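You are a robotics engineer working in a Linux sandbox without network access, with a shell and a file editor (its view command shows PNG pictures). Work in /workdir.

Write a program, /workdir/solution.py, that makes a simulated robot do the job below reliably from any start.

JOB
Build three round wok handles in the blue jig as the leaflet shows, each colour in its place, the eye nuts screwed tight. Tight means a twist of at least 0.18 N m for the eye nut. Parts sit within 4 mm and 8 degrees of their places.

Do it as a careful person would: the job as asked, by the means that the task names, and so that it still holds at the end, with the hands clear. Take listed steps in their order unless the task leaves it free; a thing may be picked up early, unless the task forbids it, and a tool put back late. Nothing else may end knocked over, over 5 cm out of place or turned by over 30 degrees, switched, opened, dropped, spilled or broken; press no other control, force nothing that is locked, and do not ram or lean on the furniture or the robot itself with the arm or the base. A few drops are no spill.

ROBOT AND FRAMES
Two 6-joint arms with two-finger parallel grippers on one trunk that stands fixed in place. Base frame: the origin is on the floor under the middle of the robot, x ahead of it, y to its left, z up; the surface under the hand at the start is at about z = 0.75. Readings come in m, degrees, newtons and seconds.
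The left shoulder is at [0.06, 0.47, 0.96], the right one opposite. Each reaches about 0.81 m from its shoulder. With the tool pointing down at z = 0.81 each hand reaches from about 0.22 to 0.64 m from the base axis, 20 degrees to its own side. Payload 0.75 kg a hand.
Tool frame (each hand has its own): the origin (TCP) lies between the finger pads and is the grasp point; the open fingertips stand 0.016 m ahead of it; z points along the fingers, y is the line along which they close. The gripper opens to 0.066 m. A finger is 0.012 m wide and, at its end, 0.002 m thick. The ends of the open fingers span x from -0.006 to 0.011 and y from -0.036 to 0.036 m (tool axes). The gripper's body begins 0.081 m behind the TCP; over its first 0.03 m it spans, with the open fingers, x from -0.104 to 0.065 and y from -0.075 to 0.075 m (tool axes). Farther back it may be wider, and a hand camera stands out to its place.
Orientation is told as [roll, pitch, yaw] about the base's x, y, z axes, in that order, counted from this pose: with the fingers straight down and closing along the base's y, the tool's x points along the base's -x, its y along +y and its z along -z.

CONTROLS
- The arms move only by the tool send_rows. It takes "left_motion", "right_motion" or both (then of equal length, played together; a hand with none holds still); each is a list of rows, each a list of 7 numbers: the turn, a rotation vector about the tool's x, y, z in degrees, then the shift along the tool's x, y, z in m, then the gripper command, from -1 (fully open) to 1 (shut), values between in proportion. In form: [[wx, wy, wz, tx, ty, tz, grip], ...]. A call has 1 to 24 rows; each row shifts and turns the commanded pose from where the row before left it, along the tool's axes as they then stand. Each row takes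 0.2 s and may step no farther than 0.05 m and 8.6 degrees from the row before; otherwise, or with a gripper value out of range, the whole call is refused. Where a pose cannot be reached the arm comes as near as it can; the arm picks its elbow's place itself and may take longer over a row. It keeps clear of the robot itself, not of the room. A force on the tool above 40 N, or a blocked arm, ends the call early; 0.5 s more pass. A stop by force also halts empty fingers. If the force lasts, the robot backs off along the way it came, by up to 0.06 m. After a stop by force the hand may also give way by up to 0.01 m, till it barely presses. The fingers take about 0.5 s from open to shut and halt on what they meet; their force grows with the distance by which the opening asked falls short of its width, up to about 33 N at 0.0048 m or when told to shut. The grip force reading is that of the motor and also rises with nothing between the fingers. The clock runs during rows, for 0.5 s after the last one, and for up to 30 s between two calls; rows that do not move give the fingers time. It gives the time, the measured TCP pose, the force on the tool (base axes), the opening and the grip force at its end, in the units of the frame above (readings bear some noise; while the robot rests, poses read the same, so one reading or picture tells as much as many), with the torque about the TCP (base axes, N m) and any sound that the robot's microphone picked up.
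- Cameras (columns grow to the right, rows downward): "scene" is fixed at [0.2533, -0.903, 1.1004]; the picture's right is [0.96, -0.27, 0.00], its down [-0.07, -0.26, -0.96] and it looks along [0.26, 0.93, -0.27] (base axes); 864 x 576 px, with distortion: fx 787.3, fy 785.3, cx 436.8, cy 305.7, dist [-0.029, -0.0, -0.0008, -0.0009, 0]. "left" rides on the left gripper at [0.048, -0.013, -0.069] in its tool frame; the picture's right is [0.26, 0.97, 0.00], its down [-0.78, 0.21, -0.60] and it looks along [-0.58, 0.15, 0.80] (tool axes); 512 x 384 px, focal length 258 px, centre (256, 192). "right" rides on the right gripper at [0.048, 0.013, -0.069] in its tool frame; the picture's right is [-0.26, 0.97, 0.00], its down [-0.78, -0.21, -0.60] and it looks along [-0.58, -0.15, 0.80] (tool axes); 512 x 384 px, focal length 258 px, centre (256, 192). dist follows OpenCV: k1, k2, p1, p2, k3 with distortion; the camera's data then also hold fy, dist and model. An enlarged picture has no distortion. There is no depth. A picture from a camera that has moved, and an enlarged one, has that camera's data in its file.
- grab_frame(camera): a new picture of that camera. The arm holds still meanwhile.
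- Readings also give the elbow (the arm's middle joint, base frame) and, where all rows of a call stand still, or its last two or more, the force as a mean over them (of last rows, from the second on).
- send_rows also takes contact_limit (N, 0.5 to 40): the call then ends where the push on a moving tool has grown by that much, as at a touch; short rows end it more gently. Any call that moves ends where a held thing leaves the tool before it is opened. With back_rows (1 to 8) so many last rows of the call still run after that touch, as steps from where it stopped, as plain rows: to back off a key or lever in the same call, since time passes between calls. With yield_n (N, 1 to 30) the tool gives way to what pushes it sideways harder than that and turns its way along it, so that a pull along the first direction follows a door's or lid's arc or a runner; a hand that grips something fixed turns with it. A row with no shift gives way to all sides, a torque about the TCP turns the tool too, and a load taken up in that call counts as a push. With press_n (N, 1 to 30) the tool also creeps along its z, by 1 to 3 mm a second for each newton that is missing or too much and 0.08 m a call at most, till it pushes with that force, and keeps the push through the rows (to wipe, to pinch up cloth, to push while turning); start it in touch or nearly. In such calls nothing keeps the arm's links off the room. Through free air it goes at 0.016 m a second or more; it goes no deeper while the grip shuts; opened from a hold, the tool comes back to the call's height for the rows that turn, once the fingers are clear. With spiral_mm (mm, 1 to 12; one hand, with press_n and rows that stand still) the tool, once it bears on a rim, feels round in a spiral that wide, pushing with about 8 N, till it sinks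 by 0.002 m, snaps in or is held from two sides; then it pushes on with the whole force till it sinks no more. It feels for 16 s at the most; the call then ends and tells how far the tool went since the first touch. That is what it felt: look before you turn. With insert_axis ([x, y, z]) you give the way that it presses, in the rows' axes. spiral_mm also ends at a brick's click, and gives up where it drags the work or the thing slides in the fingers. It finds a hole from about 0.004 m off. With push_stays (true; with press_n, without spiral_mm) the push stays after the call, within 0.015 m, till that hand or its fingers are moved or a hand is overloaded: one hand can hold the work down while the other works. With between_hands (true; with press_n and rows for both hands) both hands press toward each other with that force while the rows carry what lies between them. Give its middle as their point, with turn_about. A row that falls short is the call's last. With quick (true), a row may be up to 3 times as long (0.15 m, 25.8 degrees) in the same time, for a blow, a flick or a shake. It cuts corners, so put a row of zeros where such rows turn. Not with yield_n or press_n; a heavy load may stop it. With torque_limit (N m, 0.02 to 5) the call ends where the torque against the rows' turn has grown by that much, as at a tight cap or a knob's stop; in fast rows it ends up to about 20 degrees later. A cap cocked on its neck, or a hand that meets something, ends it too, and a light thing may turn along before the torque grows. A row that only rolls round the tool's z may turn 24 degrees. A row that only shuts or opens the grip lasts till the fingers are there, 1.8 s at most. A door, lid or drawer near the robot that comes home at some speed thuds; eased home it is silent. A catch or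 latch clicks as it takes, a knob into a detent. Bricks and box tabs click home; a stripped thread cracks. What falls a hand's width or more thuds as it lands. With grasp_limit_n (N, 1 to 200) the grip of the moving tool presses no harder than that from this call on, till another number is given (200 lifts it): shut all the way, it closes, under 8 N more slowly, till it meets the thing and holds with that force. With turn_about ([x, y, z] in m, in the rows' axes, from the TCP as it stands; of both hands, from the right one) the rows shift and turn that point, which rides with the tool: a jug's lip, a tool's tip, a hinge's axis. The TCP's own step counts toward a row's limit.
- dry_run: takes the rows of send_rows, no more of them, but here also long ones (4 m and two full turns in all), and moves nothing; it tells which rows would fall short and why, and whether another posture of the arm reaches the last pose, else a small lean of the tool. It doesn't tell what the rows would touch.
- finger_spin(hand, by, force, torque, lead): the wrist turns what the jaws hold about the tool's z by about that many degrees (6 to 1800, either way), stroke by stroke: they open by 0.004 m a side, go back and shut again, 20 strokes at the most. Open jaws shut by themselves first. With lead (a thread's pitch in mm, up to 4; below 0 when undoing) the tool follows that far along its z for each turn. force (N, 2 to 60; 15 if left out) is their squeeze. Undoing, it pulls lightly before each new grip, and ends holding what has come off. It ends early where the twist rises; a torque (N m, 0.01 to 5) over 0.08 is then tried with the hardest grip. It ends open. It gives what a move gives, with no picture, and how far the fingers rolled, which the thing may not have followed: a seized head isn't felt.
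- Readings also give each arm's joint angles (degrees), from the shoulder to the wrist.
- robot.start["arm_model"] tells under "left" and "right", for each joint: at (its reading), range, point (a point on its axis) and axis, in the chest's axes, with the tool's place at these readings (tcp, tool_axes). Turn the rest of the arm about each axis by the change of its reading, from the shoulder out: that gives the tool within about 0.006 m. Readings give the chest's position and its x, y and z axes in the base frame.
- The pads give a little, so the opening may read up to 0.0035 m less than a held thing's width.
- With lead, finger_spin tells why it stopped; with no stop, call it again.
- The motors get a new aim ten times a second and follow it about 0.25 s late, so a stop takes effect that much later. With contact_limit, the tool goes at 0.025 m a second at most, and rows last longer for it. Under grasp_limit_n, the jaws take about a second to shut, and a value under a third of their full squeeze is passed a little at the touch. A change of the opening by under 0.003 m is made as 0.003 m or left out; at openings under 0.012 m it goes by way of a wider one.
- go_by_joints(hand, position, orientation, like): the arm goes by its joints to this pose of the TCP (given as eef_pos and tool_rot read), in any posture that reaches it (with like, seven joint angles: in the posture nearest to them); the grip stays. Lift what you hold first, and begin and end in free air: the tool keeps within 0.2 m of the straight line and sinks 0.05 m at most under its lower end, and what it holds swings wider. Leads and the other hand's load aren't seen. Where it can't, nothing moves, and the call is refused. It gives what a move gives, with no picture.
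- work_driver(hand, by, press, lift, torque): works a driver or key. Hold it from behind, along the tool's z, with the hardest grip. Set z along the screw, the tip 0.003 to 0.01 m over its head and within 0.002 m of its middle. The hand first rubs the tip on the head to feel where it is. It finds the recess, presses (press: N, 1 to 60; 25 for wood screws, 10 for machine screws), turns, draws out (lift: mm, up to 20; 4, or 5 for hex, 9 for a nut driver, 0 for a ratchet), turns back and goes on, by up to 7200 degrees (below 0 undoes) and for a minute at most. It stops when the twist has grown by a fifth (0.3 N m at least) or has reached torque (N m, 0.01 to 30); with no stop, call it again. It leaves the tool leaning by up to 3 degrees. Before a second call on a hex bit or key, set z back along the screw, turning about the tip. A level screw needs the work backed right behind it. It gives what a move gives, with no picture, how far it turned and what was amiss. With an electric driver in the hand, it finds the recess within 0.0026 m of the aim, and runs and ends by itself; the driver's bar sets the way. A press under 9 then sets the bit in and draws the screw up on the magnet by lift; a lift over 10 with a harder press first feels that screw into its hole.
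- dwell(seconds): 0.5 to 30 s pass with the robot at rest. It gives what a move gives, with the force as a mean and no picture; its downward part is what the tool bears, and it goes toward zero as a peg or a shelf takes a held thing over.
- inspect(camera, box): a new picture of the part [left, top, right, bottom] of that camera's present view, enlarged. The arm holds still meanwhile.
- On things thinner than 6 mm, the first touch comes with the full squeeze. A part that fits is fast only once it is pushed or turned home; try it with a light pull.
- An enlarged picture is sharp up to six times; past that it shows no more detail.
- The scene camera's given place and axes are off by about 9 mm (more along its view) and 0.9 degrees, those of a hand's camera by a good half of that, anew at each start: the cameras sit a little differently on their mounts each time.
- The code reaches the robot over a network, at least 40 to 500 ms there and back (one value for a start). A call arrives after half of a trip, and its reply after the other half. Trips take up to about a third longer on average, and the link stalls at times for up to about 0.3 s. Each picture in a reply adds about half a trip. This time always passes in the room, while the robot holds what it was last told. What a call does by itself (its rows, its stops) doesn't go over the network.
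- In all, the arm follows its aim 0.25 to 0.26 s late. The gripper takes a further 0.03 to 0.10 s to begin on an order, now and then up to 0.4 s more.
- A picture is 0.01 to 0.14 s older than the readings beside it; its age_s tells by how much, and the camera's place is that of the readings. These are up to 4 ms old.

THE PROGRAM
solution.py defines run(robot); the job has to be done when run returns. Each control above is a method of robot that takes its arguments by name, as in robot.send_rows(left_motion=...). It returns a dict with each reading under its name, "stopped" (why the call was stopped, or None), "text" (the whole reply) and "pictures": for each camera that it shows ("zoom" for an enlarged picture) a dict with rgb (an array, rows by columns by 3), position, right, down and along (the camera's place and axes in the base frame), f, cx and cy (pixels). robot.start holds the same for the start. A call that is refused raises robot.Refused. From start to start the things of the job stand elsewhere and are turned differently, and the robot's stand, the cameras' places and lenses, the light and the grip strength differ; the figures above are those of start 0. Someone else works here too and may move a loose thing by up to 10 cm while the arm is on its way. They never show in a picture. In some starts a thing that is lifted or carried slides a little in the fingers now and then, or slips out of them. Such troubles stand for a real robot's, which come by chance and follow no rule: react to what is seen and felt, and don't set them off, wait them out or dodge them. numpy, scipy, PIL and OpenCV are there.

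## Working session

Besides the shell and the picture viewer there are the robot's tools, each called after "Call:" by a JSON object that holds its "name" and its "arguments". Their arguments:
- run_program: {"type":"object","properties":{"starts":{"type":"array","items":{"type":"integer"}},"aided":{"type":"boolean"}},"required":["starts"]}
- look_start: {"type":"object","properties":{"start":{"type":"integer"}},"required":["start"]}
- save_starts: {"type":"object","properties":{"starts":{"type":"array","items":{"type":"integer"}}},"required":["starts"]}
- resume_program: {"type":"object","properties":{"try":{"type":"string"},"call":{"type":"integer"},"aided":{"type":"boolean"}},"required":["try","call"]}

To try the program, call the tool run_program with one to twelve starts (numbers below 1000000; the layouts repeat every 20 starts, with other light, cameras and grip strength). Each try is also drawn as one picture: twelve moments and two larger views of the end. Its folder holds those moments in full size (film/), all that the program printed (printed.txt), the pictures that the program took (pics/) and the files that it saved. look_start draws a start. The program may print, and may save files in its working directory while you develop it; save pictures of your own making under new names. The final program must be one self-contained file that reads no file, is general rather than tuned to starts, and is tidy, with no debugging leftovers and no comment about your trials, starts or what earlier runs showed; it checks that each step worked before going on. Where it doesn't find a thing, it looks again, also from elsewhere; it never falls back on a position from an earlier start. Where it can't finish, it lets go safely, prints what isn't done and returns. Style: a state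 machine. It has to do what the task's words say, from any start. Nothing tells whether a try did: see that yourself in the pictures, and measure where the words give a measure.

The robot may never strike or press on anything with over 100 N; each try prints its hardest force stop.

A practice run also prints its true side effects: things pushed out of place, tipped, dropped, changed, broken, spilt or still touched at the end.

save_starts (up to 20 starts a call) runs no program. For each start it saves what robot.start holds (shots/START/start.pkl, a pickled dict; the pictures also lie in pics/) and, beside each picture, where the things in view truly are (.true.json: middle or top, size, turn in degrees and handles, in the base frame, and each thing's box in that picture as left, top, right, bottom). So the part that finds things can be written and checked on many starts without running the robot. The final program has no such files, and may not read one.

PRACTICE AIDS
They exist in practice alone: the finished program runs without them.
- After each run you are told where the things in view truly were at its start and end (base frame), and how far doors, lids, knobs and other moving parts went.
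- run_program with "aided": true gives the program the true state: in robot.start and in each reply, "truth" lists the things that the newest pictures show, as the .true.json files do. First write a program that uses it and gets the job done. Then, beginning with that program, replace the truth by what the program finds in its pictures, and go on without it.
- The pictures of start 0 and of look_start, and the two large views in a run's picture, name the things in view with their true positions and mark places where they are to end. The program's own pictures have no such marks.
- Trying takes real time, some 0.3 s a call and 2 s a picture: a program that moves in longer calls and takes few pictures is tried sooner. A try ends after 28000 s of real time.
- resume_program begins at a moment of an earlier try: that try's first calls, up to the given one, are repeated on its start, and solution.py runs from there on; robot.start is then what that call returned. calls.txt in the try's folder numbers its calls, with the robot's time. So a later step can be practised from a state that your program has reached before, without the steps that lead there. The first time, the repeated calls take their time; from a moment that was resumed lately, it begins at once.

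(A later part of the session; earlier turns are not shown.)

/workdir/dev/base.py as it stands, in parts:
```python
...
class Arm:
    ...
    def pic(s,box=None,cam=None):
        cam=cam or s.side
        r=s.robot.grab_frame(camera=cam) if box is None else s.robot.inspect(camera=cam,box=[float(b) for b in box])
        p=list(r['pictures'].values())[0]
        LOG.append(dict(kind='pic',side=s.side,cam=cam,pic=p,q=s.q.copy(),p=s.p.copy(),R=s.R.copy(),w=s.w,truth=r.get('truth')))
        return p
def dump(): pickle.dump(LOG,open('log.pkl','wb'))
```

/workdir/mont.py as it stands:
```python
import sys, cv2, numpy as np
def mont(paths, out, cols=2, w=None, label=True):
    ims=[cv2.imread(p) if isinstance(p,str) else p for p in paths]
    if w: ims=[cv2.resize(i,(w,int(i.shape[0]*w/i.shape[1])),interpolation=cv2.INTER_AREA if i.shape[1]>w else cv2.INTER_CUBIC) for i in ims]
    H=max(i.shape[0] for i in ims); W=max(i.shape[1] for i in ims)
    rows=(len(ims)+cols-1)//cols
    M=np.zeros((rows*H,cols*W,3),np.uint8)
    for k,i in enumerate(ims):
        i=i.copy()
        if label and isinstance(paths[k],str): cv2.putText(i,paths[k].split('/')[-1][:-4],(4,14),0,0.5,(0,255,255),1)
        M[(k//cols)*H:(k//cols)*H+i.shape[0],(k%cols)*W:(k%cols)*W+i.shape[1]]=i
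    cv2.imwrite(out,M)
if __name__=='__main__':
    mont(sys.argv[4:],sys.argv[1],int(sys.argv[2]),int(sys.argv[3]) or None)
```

Call:
{"name": "run_program", "arguments": {"starts": [0]}}

```text
start 0: the program ran to its end; ended at 67 s after 57 calls; force stops 0; side effects: none; picture: runs/004_start0/film.png
truly, at the start (base frame, m): socket rod middle [0.623, 0.285, 0.834], turned -90.0 degrees; flame guard middle [0.521, 0.33, 0.756], turned -104.0 degrees; beech long grip middle [0.597, -0.258, 0.781], turned -105.0 degrees; red grip band middle [0.467, 0.146, 0.756], turned -98.0 degrees; green grip end middle [0.48, -0.403, 0.765], turned -107.0 degrees; socket rod middle [0.623, 0.225, 0.834], turned -90.0 degrees; flame guard middle [0.399, 0.179, 0.756], turned -61.0 degrees; green long grip middle [0.564, -0.418, 0.781], turned -58.0 degrees; white grip band middle [0.445, 0.338, 0.756], turned -80.0 degrees; black grip end middle [0.437, -0.272, 0.765], turned -103.0 degrees; socket rod middle [0.623, 0.165, 0.834], turned -90.0 degrees; flame guard middle [0.53, 0.192, 0.756], turned -102.0 degrees; black long grip middle [0.657, -0.11, 0.781], turned -70.0 degrees; yellow grip band middle [0.467, 0.201, 0.756], turned -92.0 degrees; beech grip end middle [0.626, -0.196, 0.765], turned -127.0 degrees; eye nut middle [0.369, -0.112, 0.77], turned -124.0 degrees
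truly, at the end (base frame, m): socket rod middle [0.623, 0.285, 0.834], turned -90.0 degrees; flame guard middle [0.521, 0.33, 0.756], turned -104.0 degrees; beech long grip middle [0.597, -0.258, 0.781], turned -105.0 degrees; red grip band middle [0.467, 0.146, 0.756], turned -98.0 degrees; green grip end middle [0.48, -0.403, 0.765], turned -107.0 degrees; socket rod middle [0.623, 0.225, 0.834], turned -90.0 degrees; flame guard middle [0.399, 0.179, 0.756], turned -61.0 degrees; green long grip middle [0.564, -0.418, 0.781], turned -58.0 degrees; white grip band middle [0.445, 0.338, 0.756], turned -80.0 degrees; black grip end middle [0.437, -0.272, 0.765], turned -103.0 degrees; socket rod middle [0.623, 0.165, 0.834], turned -90.0 degrees; flame guard middle [0.53, 0.192, 0.756], turned -102.0 degrees; black long grip middle [0.657, -0.11, 0.781], turned -70.0 degrees; yellow grip band middle [0.467, 0.201, 0.756], turned -92.0 degrees; eye nut middle [0.369, -0.112, 0.77], turned -124.0 degrees; eye nut middle [0.356, -0.242, 0.77], turned -110.0 degrees
.7 32.5] f [-14.2   9.4  -1.7] w 0.066
 left err mm [ -0.3   2.  -12.1] deg [0.7 1.7 0.4] q [ 36.8  18.6   0.  100.9  -7.8  43.4  22.1] f [ 14.1 -11.5  -3.6] w 0.066
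 left err mm [ 3.5 -3.5  6.7] deg [-0.5 -0.2  0. ] q [ 40.1  23.4   0.  111.7   0.7   9.4  -0.5] f [ 3.2 -2.8  5.9] w 0.066
 left err mm [ 0.8 -0.3 -9.7] deg [ 0.3  0.6 -0. ] q [ 48.9  23.1   0.  125.8 -88.9  15.8 113.2] f [ 9.7 -9.6 -9. ] w 0.066
 left err mm [ -1.5  -0.5 -13.5] deg [ 0.9  1.  -0.6] q [ 42.6  10.6   0.  119.  -34.2  22.5  50.4] f [-0.7  1.6 -9.3] w 0.066
 left err mm [-1.8  4.2  4.3] deg [-0.1 -0.3  0.3] q [43.2 35.2  0.  80.3  0.5 44.2 -1.8] f [-12.6  13.8  -0.2] w 0.066
 left err mm [  1.1   2.5 -12.1] deg [1.  1.2 0.2] q [43.7 20.6  0.  94.   1.9 27.  -2.6] f [ 14.9 -12.8  -1.3] w 0.066
 left err mm [-2.5 -2.2  3.4] deg [-0.6  0.4 -0.5] q [ 34.2  21.4   0.   94.3 -36.8  35.2  58.9] f [-14.2  11.2  -0.2] w 0.066
 left err mm [ 1.9 -0.7  8.5] deg [-0.9 -0.3  0.2] q [ 34.7  29.2   0.  100.6 -56.   25.8  81.7] f [ 2.2 -2.1  4.2] w 0.066
 right err mm [-4.7  0.6  1.9] deg [ 0.4 -0.1  0.4] q [29.7 18.6  0.  85.6  0.3 75.5 29.1] f [-13.   -7.6  -2.9] w 0.066
 right err mm [-0.4  1.8  7.4] deg [ 0.6  0.1 -0.7] q [33.4 21.9  0.  87.8 -5.5 50.7 16.8] f [2.5 2.  5.1] w 0.066
 right err mm [5.1 2.2 7.6] deg [ 0.8 -0.5 -0.9] q [ 57.1  18.6   0.  123.  -70.4  16.5  93.1] f [-0.1  2.3  3.3] w 0.066
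 right err mm [ 0.2  5.1 -6.8] deg [-0.2  0.5  0.4] q [ 41.8  16.6   0.  130.8 -76.7  22.7 111.6] f [ 9.4  7.5 -9. ] w 0.066
 right err mm [-2.7  1.7  1. ] deg [ 0.3 -0.1  0.1] q [ 30.3  27.5   0.  102.8 -43.4  24.5  66.3] f [-11.2  -7.1   1.8] w 0.066
 right err mm [ 1.5 -0.6 -3.4] deg [-0.2  0.3 -0.6] q [ 48.3  24.5   0.   84.4 -12.7  37.9  21.5] f [-7.4 -9.3 -3.8] w 0.066
 right err mm [-0.5  0.1  3.5] deg [ 0.4 -0.4 -0.3] q [45.9 38.5  0.  53.7 -0.4 72.3  1.1] f [-16.8 -16.2  -4.9] w 0.066
 right err mm [-0.1  1.3  6.7] deg [ 0.2 -0.1  0.1] q [45.9 37.1  0.  88.3 -2.  14.4  2.7] f [2.9 1.8 4.7] w 0.066
 right err mm [ -1.7  -2.  -11.2] deg [-0.8  1.3  0.5] q [38.3 18.2  0.  88.9  0.2 74.5 37.7] f [-1.2  1.  -9.2] w 0.066
 right err mm [ -1.   -1.7 -10. ] deg [-0.7  1.2  0.1] q [38.3 18.1  0.  88.7  0.2 74.5 38. ] f [-1.8 -0.4 -8. ] w 0.0329
 right err mm [-0.9 -1.6 -9.3] deg [-0.6  1.1  0.1] q [38.3 18.1  0.  88.7  0.2 74.5 38.1] f [ 5.6  5.3 -3.4] w 0.017
 right err mm [-0.8 -1.6 -8.8] deg [-0.6  1.   0.1] q [38.3 18.   0.  88.7  0.2 74.5 38.1] f [ 6.5  4.5 -3.6] w 0.0
55.906147956848145
```

```bash
cd /workdir; P=runs/004_start0/pics; ls $P/*.png | xargs -n1 basename | tr '\n' ' '; python3 mont.py v/a.png 4 0 $(ls $P/*.png | tail -n +4 | head -16);  python3 mont.py v/b.png 4 0 $(ls $P/*.png | tail -n +20 | head -15)
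```

```text
000_left.png 000_right.png 000_scene.png 003_left.png 006_left.png 008_left.png 009_zoom.png 012_left.png 013_zoom.png 015_left.png 018_left.png 019_zoom.png 021_left.png 024_left.png 025_zoom.png 027_left.png 028_zoom.png 033_right.png 036_right.png 038_right.png 039_zoom.png 042_right.png 043_zoom.png 045_right.png 046_zoom.png 049_right.png 051_right.png 053_right.png 054_zoom.png 058_right.png 061_right.png 063_right.png 065_right.png 066_zoom.png 068_scene.png 
```

View /workdir/v/a.png

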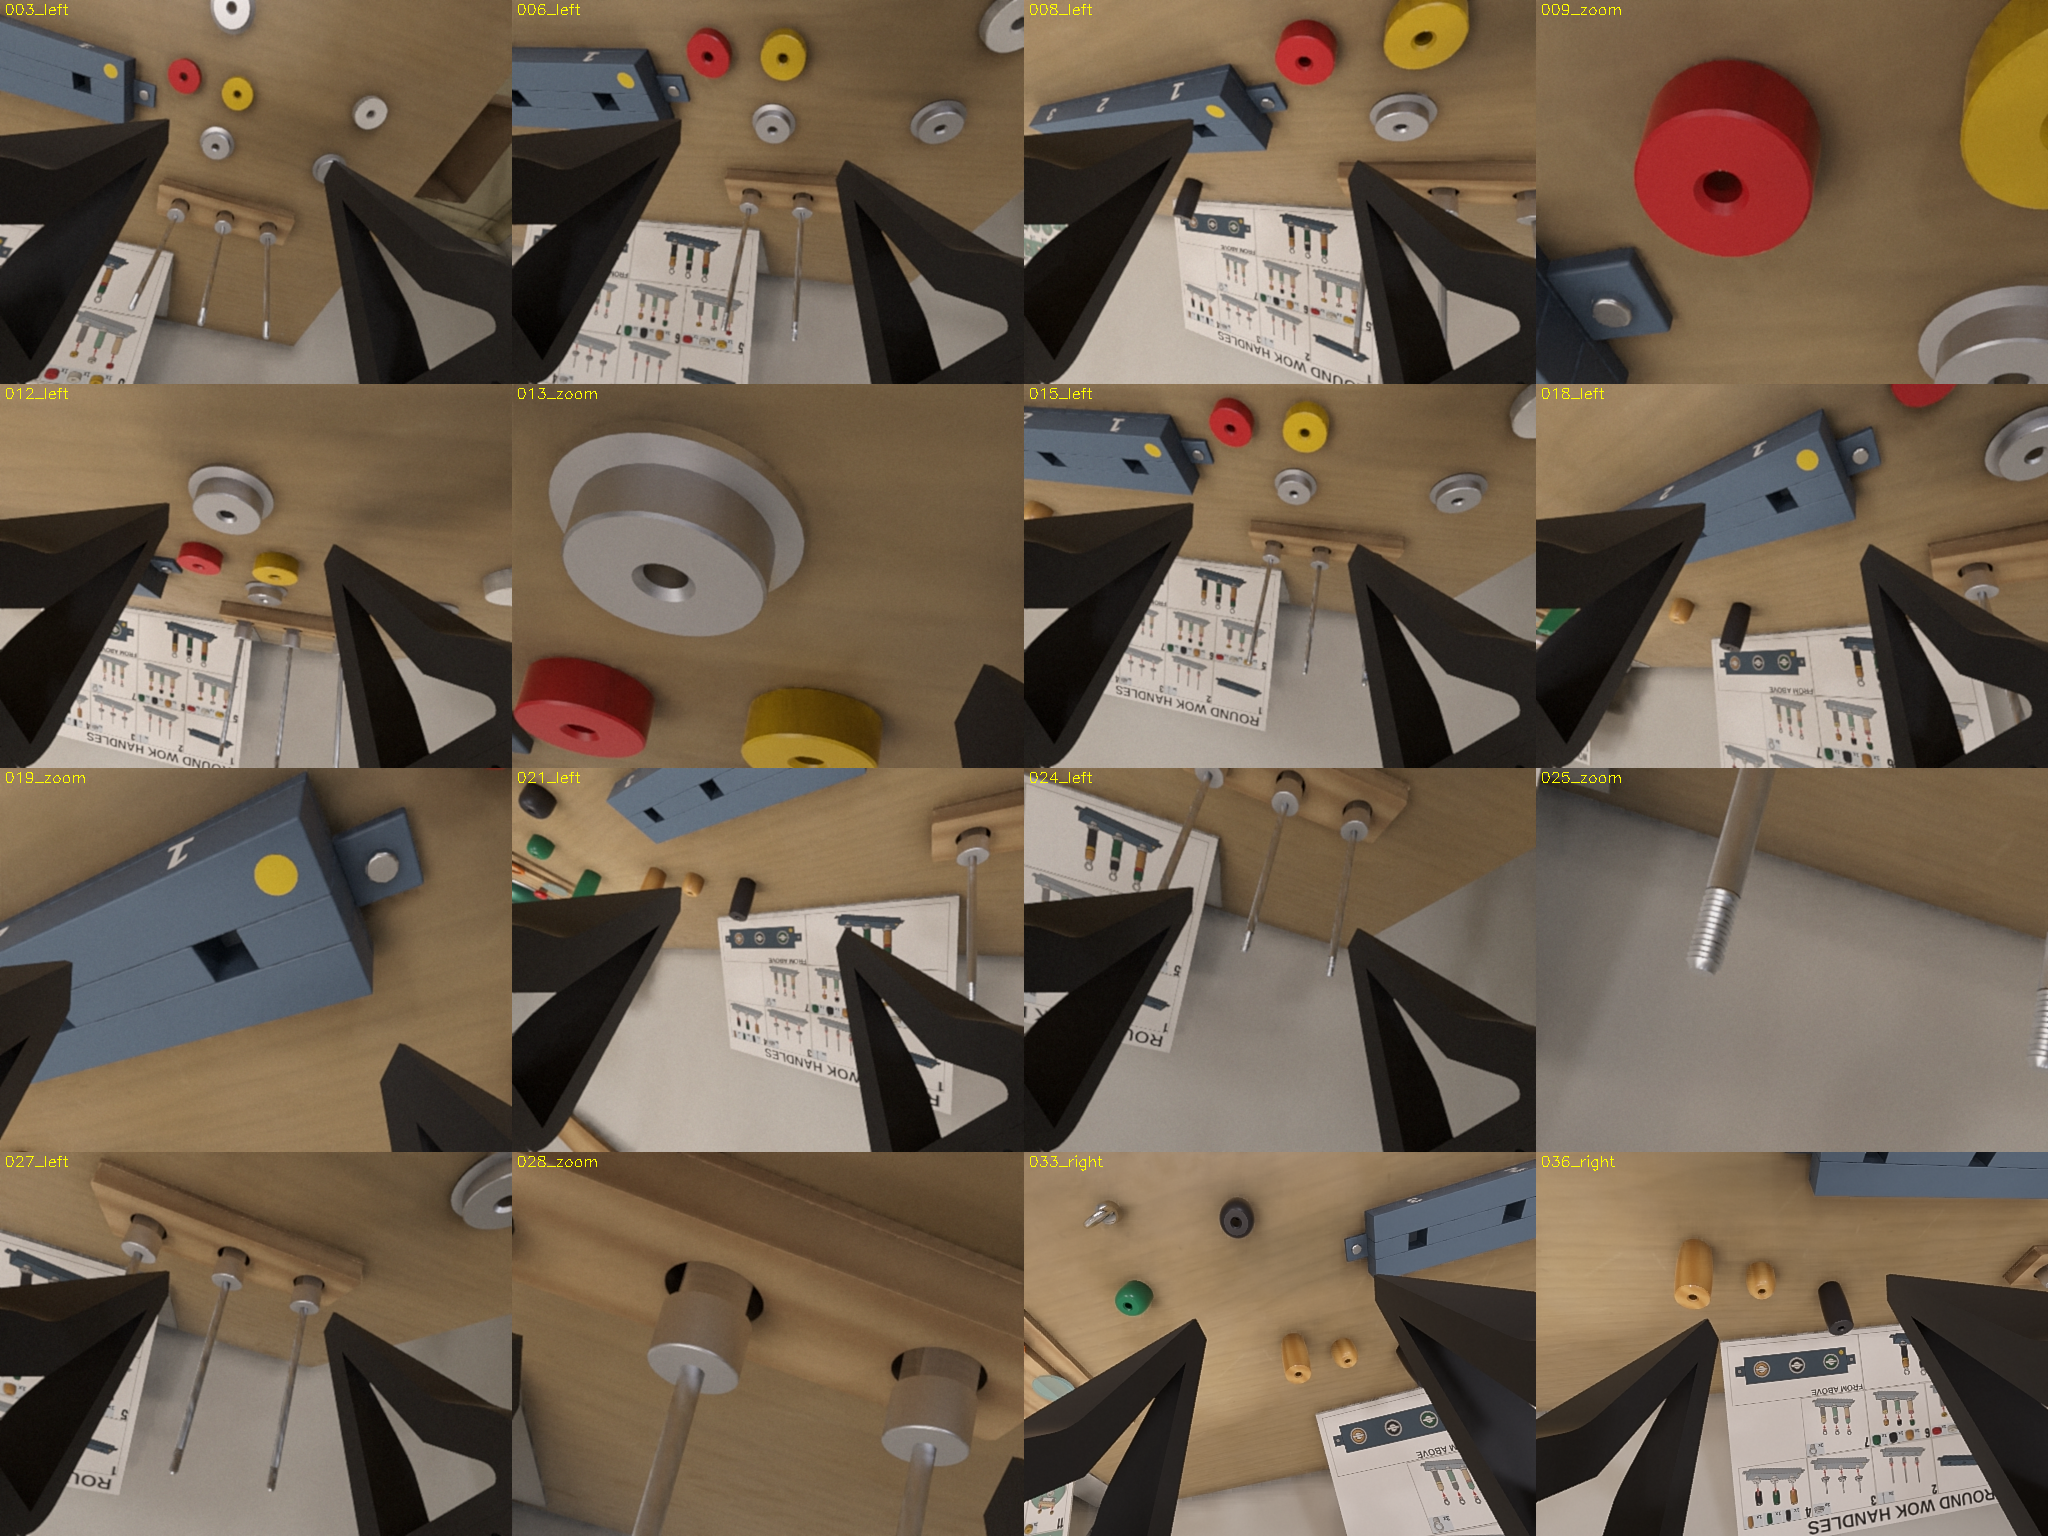

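View /workdir/v/b.png

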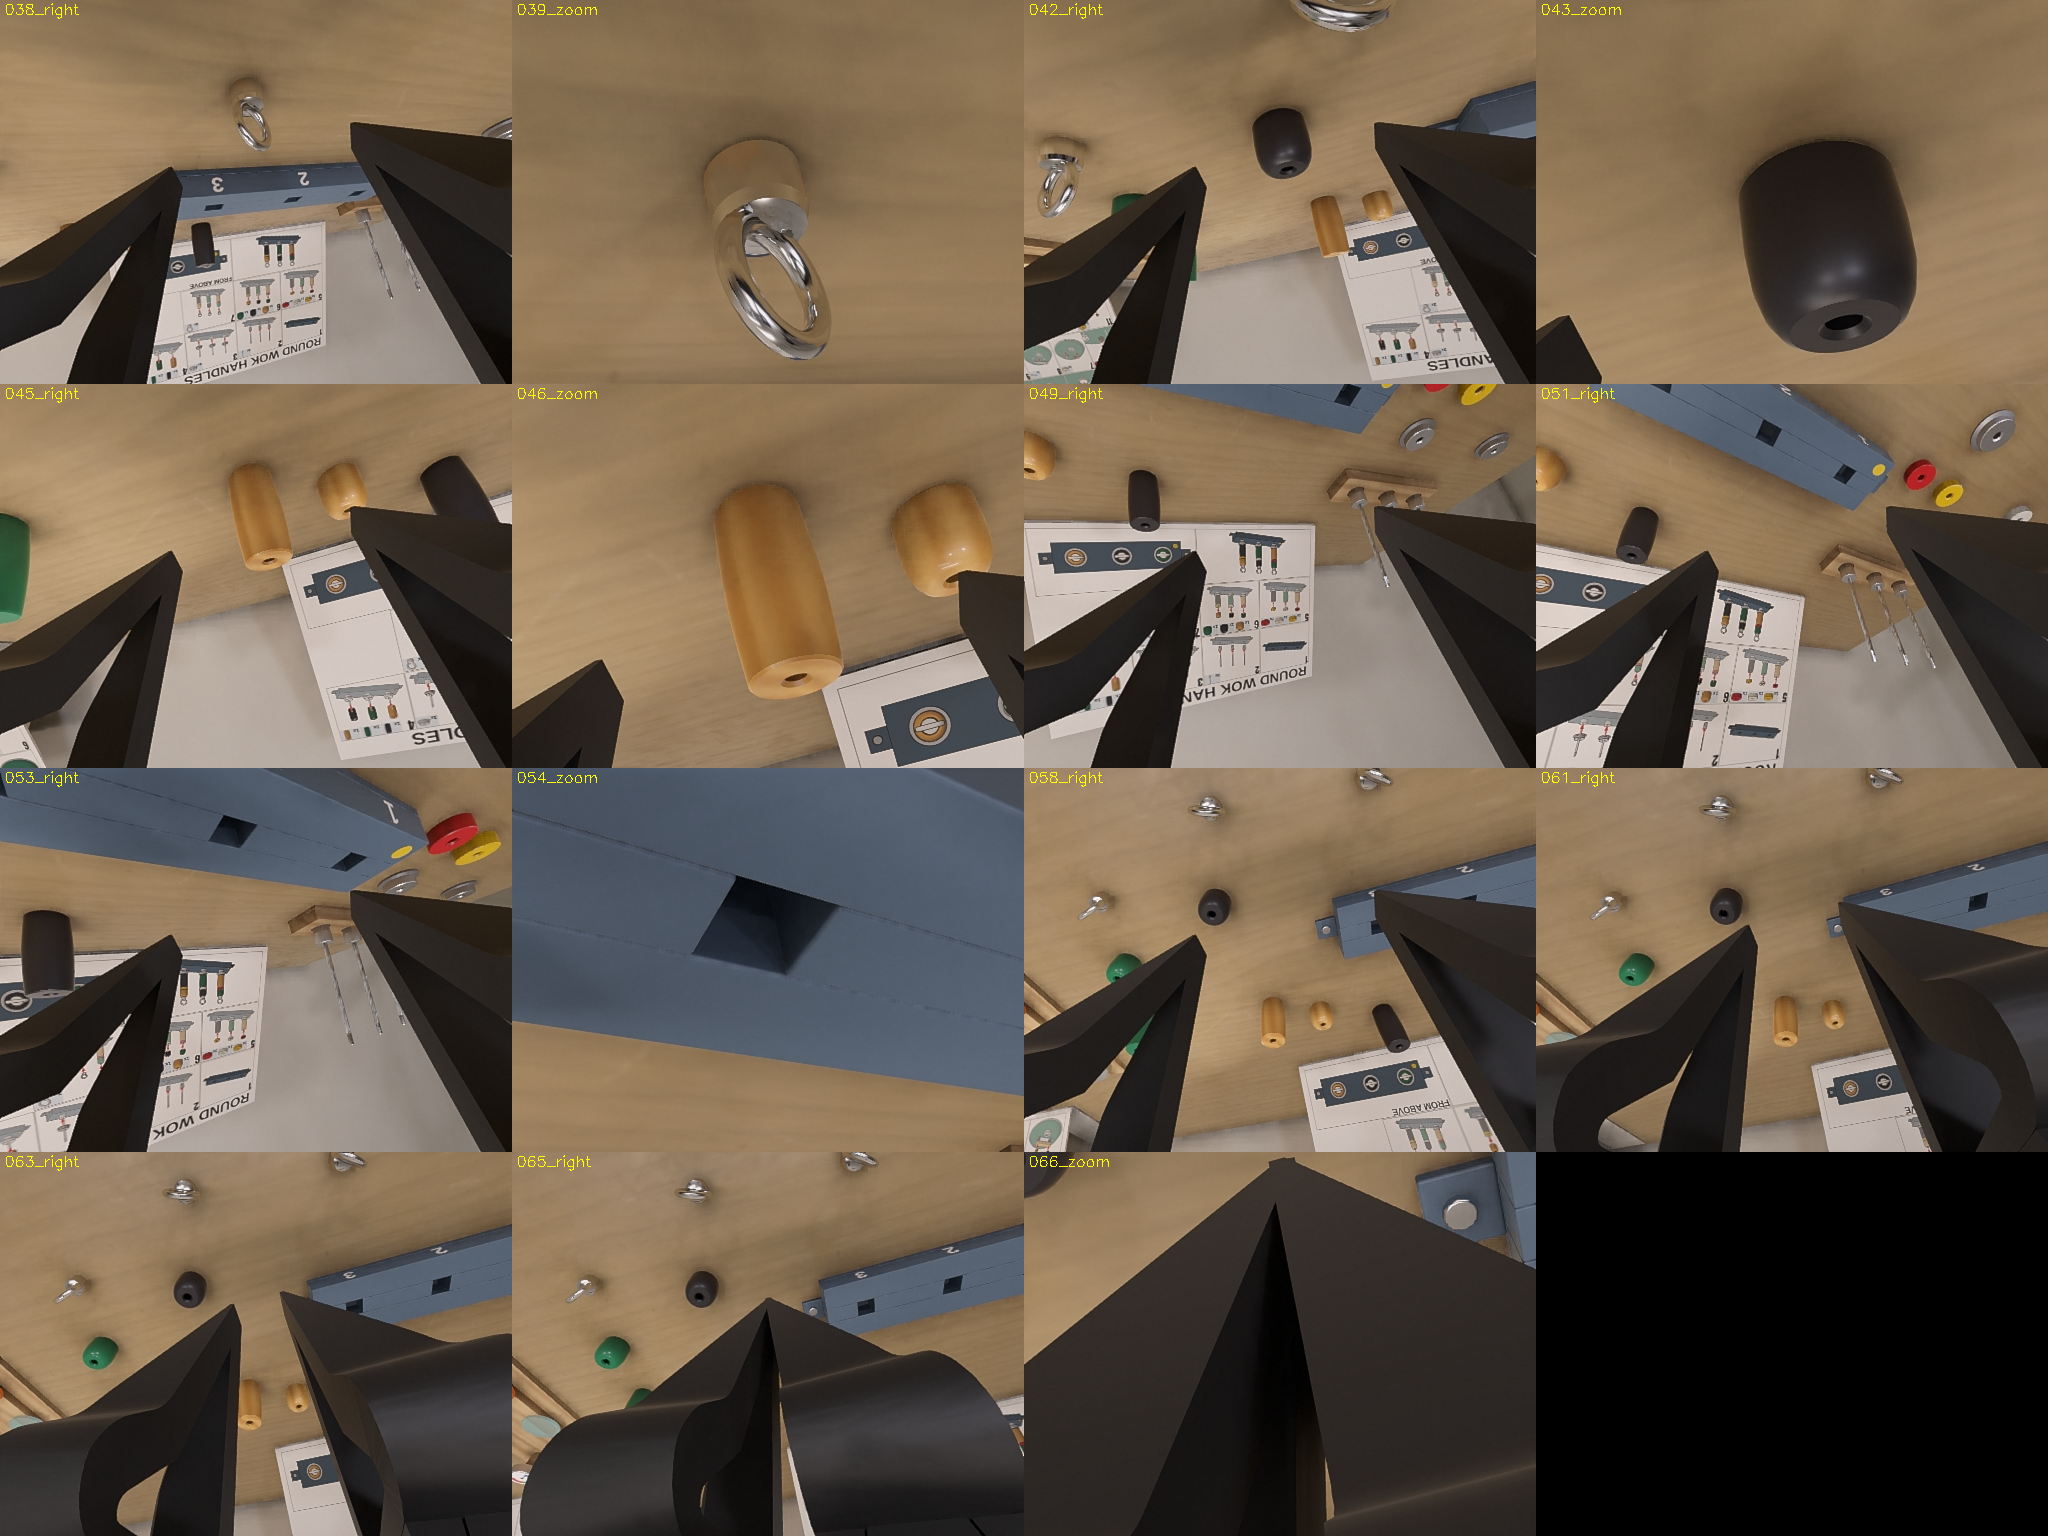

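```bash
cd /workdir; cat > dev/vis0.py <<'EOF'
import numpy as np, cv2
from scipy.spatial.transform import Rotation as Rot
MM=1e-3
def rv(v): return cv2.Rodrigues(np.asarray(v,float))[0]
def lg(R): return Rot.from_matrix(R).as_rotvec()
def frame(R=None,p=(0,0,0)):
    T=np.eye(4); T[:3,3]=p
    if R is not None: T[:3,:3]=R
    return T
def inv(T): return frame(T[:3,:3].T,-T[:3,:3].T@T[:3,3])
def twist(x): return frame(rv(x[3:6]),x[:3])
def apply(T,P): return P@T[:3,:3].T+T[:3,3]
def unit(v): return v/np.maximum(np.linalg.norm(v,axis=-1,keepdims=True),1e-12)

class Lathe:
    """profile: (r,z) from the bottom up; rims: extra circles (r,z) on the top face."""
    def __init__(s,profile,creases,rims=()):
        s.prof=np.array(profile,float)*MM; s.creases=creases; s.rims=np.array(rims,float).reshape(-1,2)*MM
        s.radius=s.prof[:,0].max(); s.height=s.prof[-1,1]
    def inside(s,P):
        return np.hypot(P[...,0],P[...,1])<np.interp(P[...,2],s.prof[:,1]+np.arange(len(s.prof))*1e-8,s.prof[:,0],left=0,right=0)-0.06*MM
    def outline(s,eye,gap):
        P,D=[],[]
        rho,phi=np.hypot(*eye[:2]),np.arctan2(eye[1],eye[0])
        for r,z in list(s.prof[s.creases])+list(s.rims):
            a=np.linspace(0,2*np.pi,max(8,int(2*np.pi*r/gap)),endpoint=False)
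            P.append(np.c_[r*np.cos(a),r*np.sin(a),np.full(len(a),z)]); D.append(np.c_[-np.sin(a),np.cos(a),0*a])
        for (r0,z0),(r1,z1) in zip(s.prof,s.prof[1:]):
            if z1-z0<1.2*MM: continue
            c=(r0+(r1-r0)/(z1-z0)*(eye[2]-z0))/max(rho,1e-9)
            if abs(c)>=1: continue
            n=max(1,int(round((z1-z0)/gap))); t=(np.arange(n)+.5)/n
            for a in (phi+np.arccos(c),phi-np.arccos(c)):
                A=np.array([r0*np.cos(a),r0*np.sin(a),z0]); B=np.array([r1*np.cos(a),r1*np.sin(a),z1])
                P.append(A+t[:,None]*(B-A)); D.append(np.tile(unit(B-A),(n,1)))
        P,D=np.vstack(P),np.vstack(D)
        k=~hidden(s,P,eye); return P[k],D[k]
STEPS=np.r_[0.3,0.6,1,1.5,np.arange(2,12),np.arange(12,70,2.5)]*MM
def hidden(shape,P,eye):
    return shape.inside(P[:,None]+STEPS[None,:,None]*unit(eye-P)[:,None]).any(1)
def segs(S,gap):
    P,D=[],[]
    for A,B in S:
        A,B=np.array(A,float),np.array(B,float); n=max(2,int(np.linalg.norm(B-A)/gap)); t=(np.arange(n)+.5)/n
        P.append(A+t[:,None]*(B-A)); D.append(np.tile(unit(B-A),(n,1)))
    return np.vstack(P),np.vstack(D)
def rect(x,y,hx,hy,z):
    c=[(x-hx,y-hy,z),(x+hx,y-hy,z),(x+hx,y+hy,z),(x-hx,y+hy,z)]
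    return list(zip(c,c[1:]+c[:1]))
class Jig:
    def __init__(s,hx=33,hy=125,h=26,hp=9,pitch=85,dx=-22,dy=113,dr=6):
        s.hx,s.hy,s.h,s.hp,s.pitch,s.dx,s.dy,s.dr=np.array([hx,hy,h,hp,pitch,dx,dy,dr])*MM; s.radius=0.13; s.height=s.h
    def inside(s,P): return (abs(P[...,0])<s.hx-1e-4)&(abs(P[...,1])<s.hy-1e-4)&(P[...,2]<s.h-1e-4)
    def outline(s,eye,gap):
        P,D=segs(rect(0,0,s.hx,s.hy,s.h)+rect(0,0,s.hx,s.hy,0)+[((a*s.hx,b*s.hy,0),(a*s.hx,b*s.hy,s.h)) for a in(-1,1) for b in (-1,1)],gap*2)
        P2,D2=segs(sum((rect(0,k*s.pitch,s.hp,s.hp,s.h) for k in (-1,0,1)),[]),gap)
        a=np.linspace(0,2*np.pi,max(8,int(2*np.pi*s.dr/gap)),endpoint=False)
        P=np.vstack([P,P2,np.c_[s.dx+s.dr*np.cos(a),s.dy+s.dr*np.sin(a),np.full(len(a),s.h)]]); D=np.vstack([D,D2,np.c_[-np.sin(a),np.cos(a),0*a]])
        k=~hidden(s,P,eye); return P[k],D[k]
class View:
    def __init__(s,pic):
        s.rgb=pic['rgb']; s.f=pic['f']; s.c=np.array([pic['cx'],pic['cy']])-0.5
        s.read=frame(Rot.from_matrix(np.array([pic['right'],pic['down'],pic['along']]).T).as_matrix(),pic['position'])
        L=np.log(s.rgb.astype(np.float32)+25)
        img=np.dstack([L.mean(2),1.5*(L[...,0]-L[...,1]),1.5*(L[...,1]-L[...,2])])
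        img=cv2.GaussianBlur(img,(0,0),0.9)
        s.gx=cv2.Sobel(img,-1,1,0,scale=1/8); s.gy=cv2.Sobel(img,-1,0,1,scale=1/8)
        s.free=np.ones(s.rgb.shape[:2],np.uint8)
    def project(s,P): return s.f*P[...,:2]/np.maximum(P[...,2:],1e-3)+s.c
    def sees(s,uv,m=3):
        h,w=s.free.shape; k=(uv[:,0]>m)&(uv[:,0]<w-1-m)&(uv[:,1]>m)&(uv[:,1]<h-1-m)
        k[k]=s.free[uv[k,1].round().astype(int),uv[k,0].round().astype(int)]>0
        return k
    def response(s,pts,n):
        x,y=pts[...,0].astype(np.float32),pts[...,1].astype(np.float32)
        g=cv2.remap(s.gx,x,y,cv2.INTER_LINEAR)*n[:,None,:1]+cv2.remap(s.gy,x,y,cv2.INTER_LINEAR)*n[:,None,1:]
        return g
def contour(view,shape,T,px=4):
    eye=inv(T)[:3,3]; gap=px*max(np.linalg.norm(T[:3,3]),.05)/view.f
    P,D=shape.outline(eye,gap); Q=apply(T,P)
    uv=view.project(Q); k=view.sees(uv)&(Q[:,2]>0.02)
    P,D,uv=P[k],D[k],uv[k]
    t=unit(view.project(apply(T,P+1e-4*D))-uv)
    return P,uv,np.c_[t[:,1],-t[:,0]]
def match(view,uv,n,sigma):
    reach=int(np.ceil(2.5*sigma))+1; d=np.arange(-reach,reach+.1,0.5); t=np.c_[-n[:,1],n[:,0]]
    g=sum(view.response(uv[:,None]+d[None,:,None]*n[:,None]+k*t[:,None],n) for k in (-1.3,0,1.3))/3
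    m=np.linalg.norm(g,axis=2)
    peak=np.zeros(m.shape,bool); peak[:,1:-1]=(m[:,1:-1]>=m[:,:-2])&(m[:,1:-1]>m[:,2:])
    sc=peak*(m*m/(m*m+0.02**2))*np.sqrt(m)*np.exp(-.5*(d/sigma)**2)
    j=np.clip(sc.argmax(1),1,len(d)-2); i=np.arange(len(j))
    a,b,c=m[i,j-1],m[i,j],m[i,j+1]
    off=d[j]+0.5*np.clip(0.5*(a-c)/np.minimum(a-2*b+c,-1e-9),-.5,.5)
    return off,peak[i,j]*b*b/(b*b+0.015**2)
def fit(model,x0,sd,sigmas=(6,4,3,2,1.5,1.2,1.,1.),mean=None,px=4):
    """model(x) -> list of (view, shape, camera<-object)"""
    x=np.array(x0,float); sd=np.array(sd,float); mean=x.copy() if mean is None else mean
    for sigma in sigmas:
        items=model(x); obs=[]
        for v,sh,T in items:
            P,uv,n=contour(v,sh,T,px)
            if len(P)==0: obs.append(None); continue
            off,w=match(v,uv,n,sigma); obs.append((P,n,(uv*n).sum(1)+off,w))
        def res(x): return np.concatenate([(v.project(apply(T,o[0]))*o[1]).sum(1)-o[2] for (v,sh,T),o in zip(model(x),obs) if o])
        w=np.concatenate([o[3] for o in obs if o]); r=res(x)
        J=np.stack([(res(x+np.eye(len(x))[i]*sd[i]*1e-3)-r)*1e3 for i in range(len(x))],1)
        dz=np.zeros(len(x)); z=(x-mean)/sd
        for _ in range(4):
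            e=r+J@dz; W=w/(1+(e/(0.6*sigma))**2)/(2*sigma)**2
            H=J.T@(W[:,None]*J)+np.eye(len(x)); dz=-np.linalg.solve(H,J.T@(W*r)+z)
        x=x+dz*sd
    e=r+J@dz
    return x,float((w*np.exp(-.5*(e/0.8)**2)).mean()),np.linalg.inv(H)*np.outer(sd,sd)
def draw(view,items,scale=1):
    im=cv2.resize(view.rgb[...,::-1],None,fx=scale,fy=scale,interpolation=cv2.INTER_CUBIC)
    for v,sh,T in items:
        if v is not view: continue
        for u in contour(v,sh,T,5)[1]:
            cv2.circle(im,tuple(((u+.5)*scale*16-8).round().astype(int)),10,(0,255,0),-1,cv2.LINE_AA,4)
    return im
def shift_search(view,items,reach):
    uv,n=map(np.vstack,zip(*[contour(view,sh,T)[1:] for sh,T in items]))
    pad=reach+2; S=np.zeros((2*reach+1,)*2,np.float32); ang=(np.arctan2(n[:,1],n[:,0])/np.pi*12).round().astype(int)%12
    for a in set(ang):
        c,s=np.cos(a*np.pi/12),np.sin(a*np.pi/12)
        m=np.linalg.norm(view.gx*c+view.gy*s,axis=2); q=np.linalg.norm(view.gy*c-view.gx*s,axis=2)
        m=np.maximum(m-q,0).astype(np.float32); m=cv2.dilate(m/(m+0.02),np.ones((3,3)))*view.free
        m=np.pad(cv2.GaussianBlur(m,(0,0),1),pad)
        for u,v in uv[ang==a].round().astype(int): S+=m[v+2:v+2+2*reach+1,u+2:u+2+2*reach+1]
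    v,u=np.unravel_index(S.argmax(),S.shape); return np.array([u,v])-reach,S.max()/len(uv)
HOLE=lambda h,a=5,b=3.5,d=1.5:[(a,h)]
def band(r=15,h=12,c=.5,a=5): return Lathe([(r-c,0),(r,c),(r,h-c),(r-c,h)],[1,2],[(a,h)])
def guard(R=19,t=1.5,r=15,h=12,c=.5,a=5): return Lathe([(R,0),(R,t),(r,t),(r,h-c),(r-c,h)],[1,2,3],[(a,h)])
def longg(r0=13.5,r1=14.6,r2=15,h=62,a=5): return Lathe([(r0,0),(r1,h*.25),(r2,h*.5),(r1,h*.75),(r0,h)],[0,4],[(a,h)])
def endg(r0=14,r1=15,r2=14.8,r3=13.6,r4=11.8,r5=9.5,h=30,a=5): return Lathe([(r0,0),(r1,10),(r2,17),(r3,23),(r4,27),(r5,h)],[0,5],[(a,h)])
def rod(z0=22,z1=36,R=11,r=3,h=160,c=1.2): return Lathe([(R,z0),(R,z1),(r,z1),(r,h-c),(r-c,h)],[0,1])
EOF
cat > dev/ba0.py <<'EOF'
import sys; sys.path.insert(0,'/workdir/dev'); sys.path.insert(0,'/workdir')
from vis0 import *; import pickle, json; from mont import mont
np.set_printoptions(precision=2,suppress=True,linewidth=200)
log=[l for l in pickle.load(open('runs/004_start0/log.pkl','rb')) if l['kind']=='pic']
truth=json.load(open('shots/0/pics/000_left.true.json'))['things']
SH={'band':band(),'guard':guard(),'long':longg(),'end':endg(),'rod':rod()}
objs=[(SH[k],frame(None,[*t['centre'][:2],t['foot_top_z'][0]])) for t in truth for k in SH if k in t['name']]
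objs.append((Jig(),frame(None,[.5,-.025,.75])))
def fingers(v):
    g=(v.rgb.max(2)<62).astype(np.uint8); g=cv2.morphologyEx(g,cv2.MORPH_OPEN,np.ones((5,5)))
    n,l=cv2.connectedComponents(g); keep=set(l[-1])|set(l[150:,0])|set(l[150:,-1]); keep.discard(0)
    v.free=1-cv2.dilate(np.isin(l,list(keep)).astype(np.uint8),np.ones((7,7)))
ims=[]
if __name__=='__main__':
  for i,l in enumerate(log):
    if l['cam']=='scene' or l['pic']['f']>300: continue
    v=View(l['pic']); fingers(v); C=v.read
    for reach in (30,6):
        d,s=shift_search(v,[(sh,inv(C)@T) for sh,T in objs],reach)
        C=C@frame(rv([d[1]/v.f*.85,-d[0]/v.f*.85,0]))
    model=lambda x:[(v,sh,inv(C@twist(x))@T) for sh,T in objs]
    x,q,cov=fit(model,np.zeros(6),[.01]*3+[.05]*3,sigmas=(8,8,6,6,4,4,3,2,1.5,1,1))
    E=inv(v.read)@C@twist(x); l['C']=C@twist(x)
    print(i,l['side'],d,'q %.2f'%q,E[:3,3]*1e3,np.degrees(lg(E[:3,:3])))
    ims.append(draw(v,model(x)))
  mont(ims[:12],'v/a.png',4); pickle.dump(log,open('dev/log4.pkl','wb'))
EOF
time python3 dev/ba0.py
```

```text
0 left [0 0] q 0.55 [  4.78   5.09 -10.41] [ 2.   -0.93 -3.35]
1 left [0 1] q 0.53 [ 4.68  2.46 -9.05] [ 0.48  0.99 -4.08]
2 left [-5  0] q 0.52 [ 9.46  1.92 -8.42] [-1.2   2.19 -3.59]
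4 left [-4 -1] q 0.58 [ 8.6   2.83 -2.87] [-0.57  3.52 -2.54]
6 left [-2 -1] q 0.54 [ 7.28  4.61 -8.32] [ 0.64  2.33 -3.58]
7 left [-1 -1] q 0.52 [  8.52   7.31 -10.09] [ 0.67  0.07 -4.37]
9 left [1 0] q 0.59 [12.15  5.06 -7.89] [-0.1   0.97 -3.94]
10 left [-1 -2] q 0.73 [ 8.72  5.6  -5.95] [ 1.38  1.97 -3.29]
12 left [-5  5] q 0.59 [ 6.42  6.45 -5.25] [ 0.88  3.63 -2.9 ]
14 right [0 1] q 0.60 [-8.49  1.8  -0.05] [0.93 3.09 3.19]
15 right [ 0 -3] q 0.62 [-4.6   5.51 -0.72] [0.48 1.2  3.52]
16 right [-1  1] q 0.78 [  8.11  -5.63 -11.26] [ 1.07 -1.28  2.47]
18 right [1 1] q 0.66 [-7.14 -5.89 -6.58] [ 1.67 -0.28  2.29]
20 right [0 1] q 0.64 [-4.48 -1.97 -5.36] [0.49 0.18 3.04]
22 right [ 0 -3] q 0.58 [-2.25  5.56 -0.98] [0.09 0.72 2.98]
23 right [-1 -2] q 0.58 [-3.91 -3.1  -1.6 ] [-1.73  1.98  1.95]
24 right [-3  0] q 0.59 [-0.67  2.08 -3.14] [-1.95 -0.95  1.8 ]
26 right [-1  1] q 0.68 [-4.76 -1.93 -1.06] [0.63 2.42 2.76]
27 right [-1  0] q 0.68 [-4.93 -1.99 -0.76] [0.66 2.43 2.78]
28 right [-1  0] q 0.61 [-7.28  0.62 -2.73] [1.14 2.89 2.9 ]
29 right [0 1] q 0.60 [-7.08 -0.94 -4.58] [0.78 3.   2.9 ]
real	0m10.263s
user	0m9.747s
sys	0m0.428s
```

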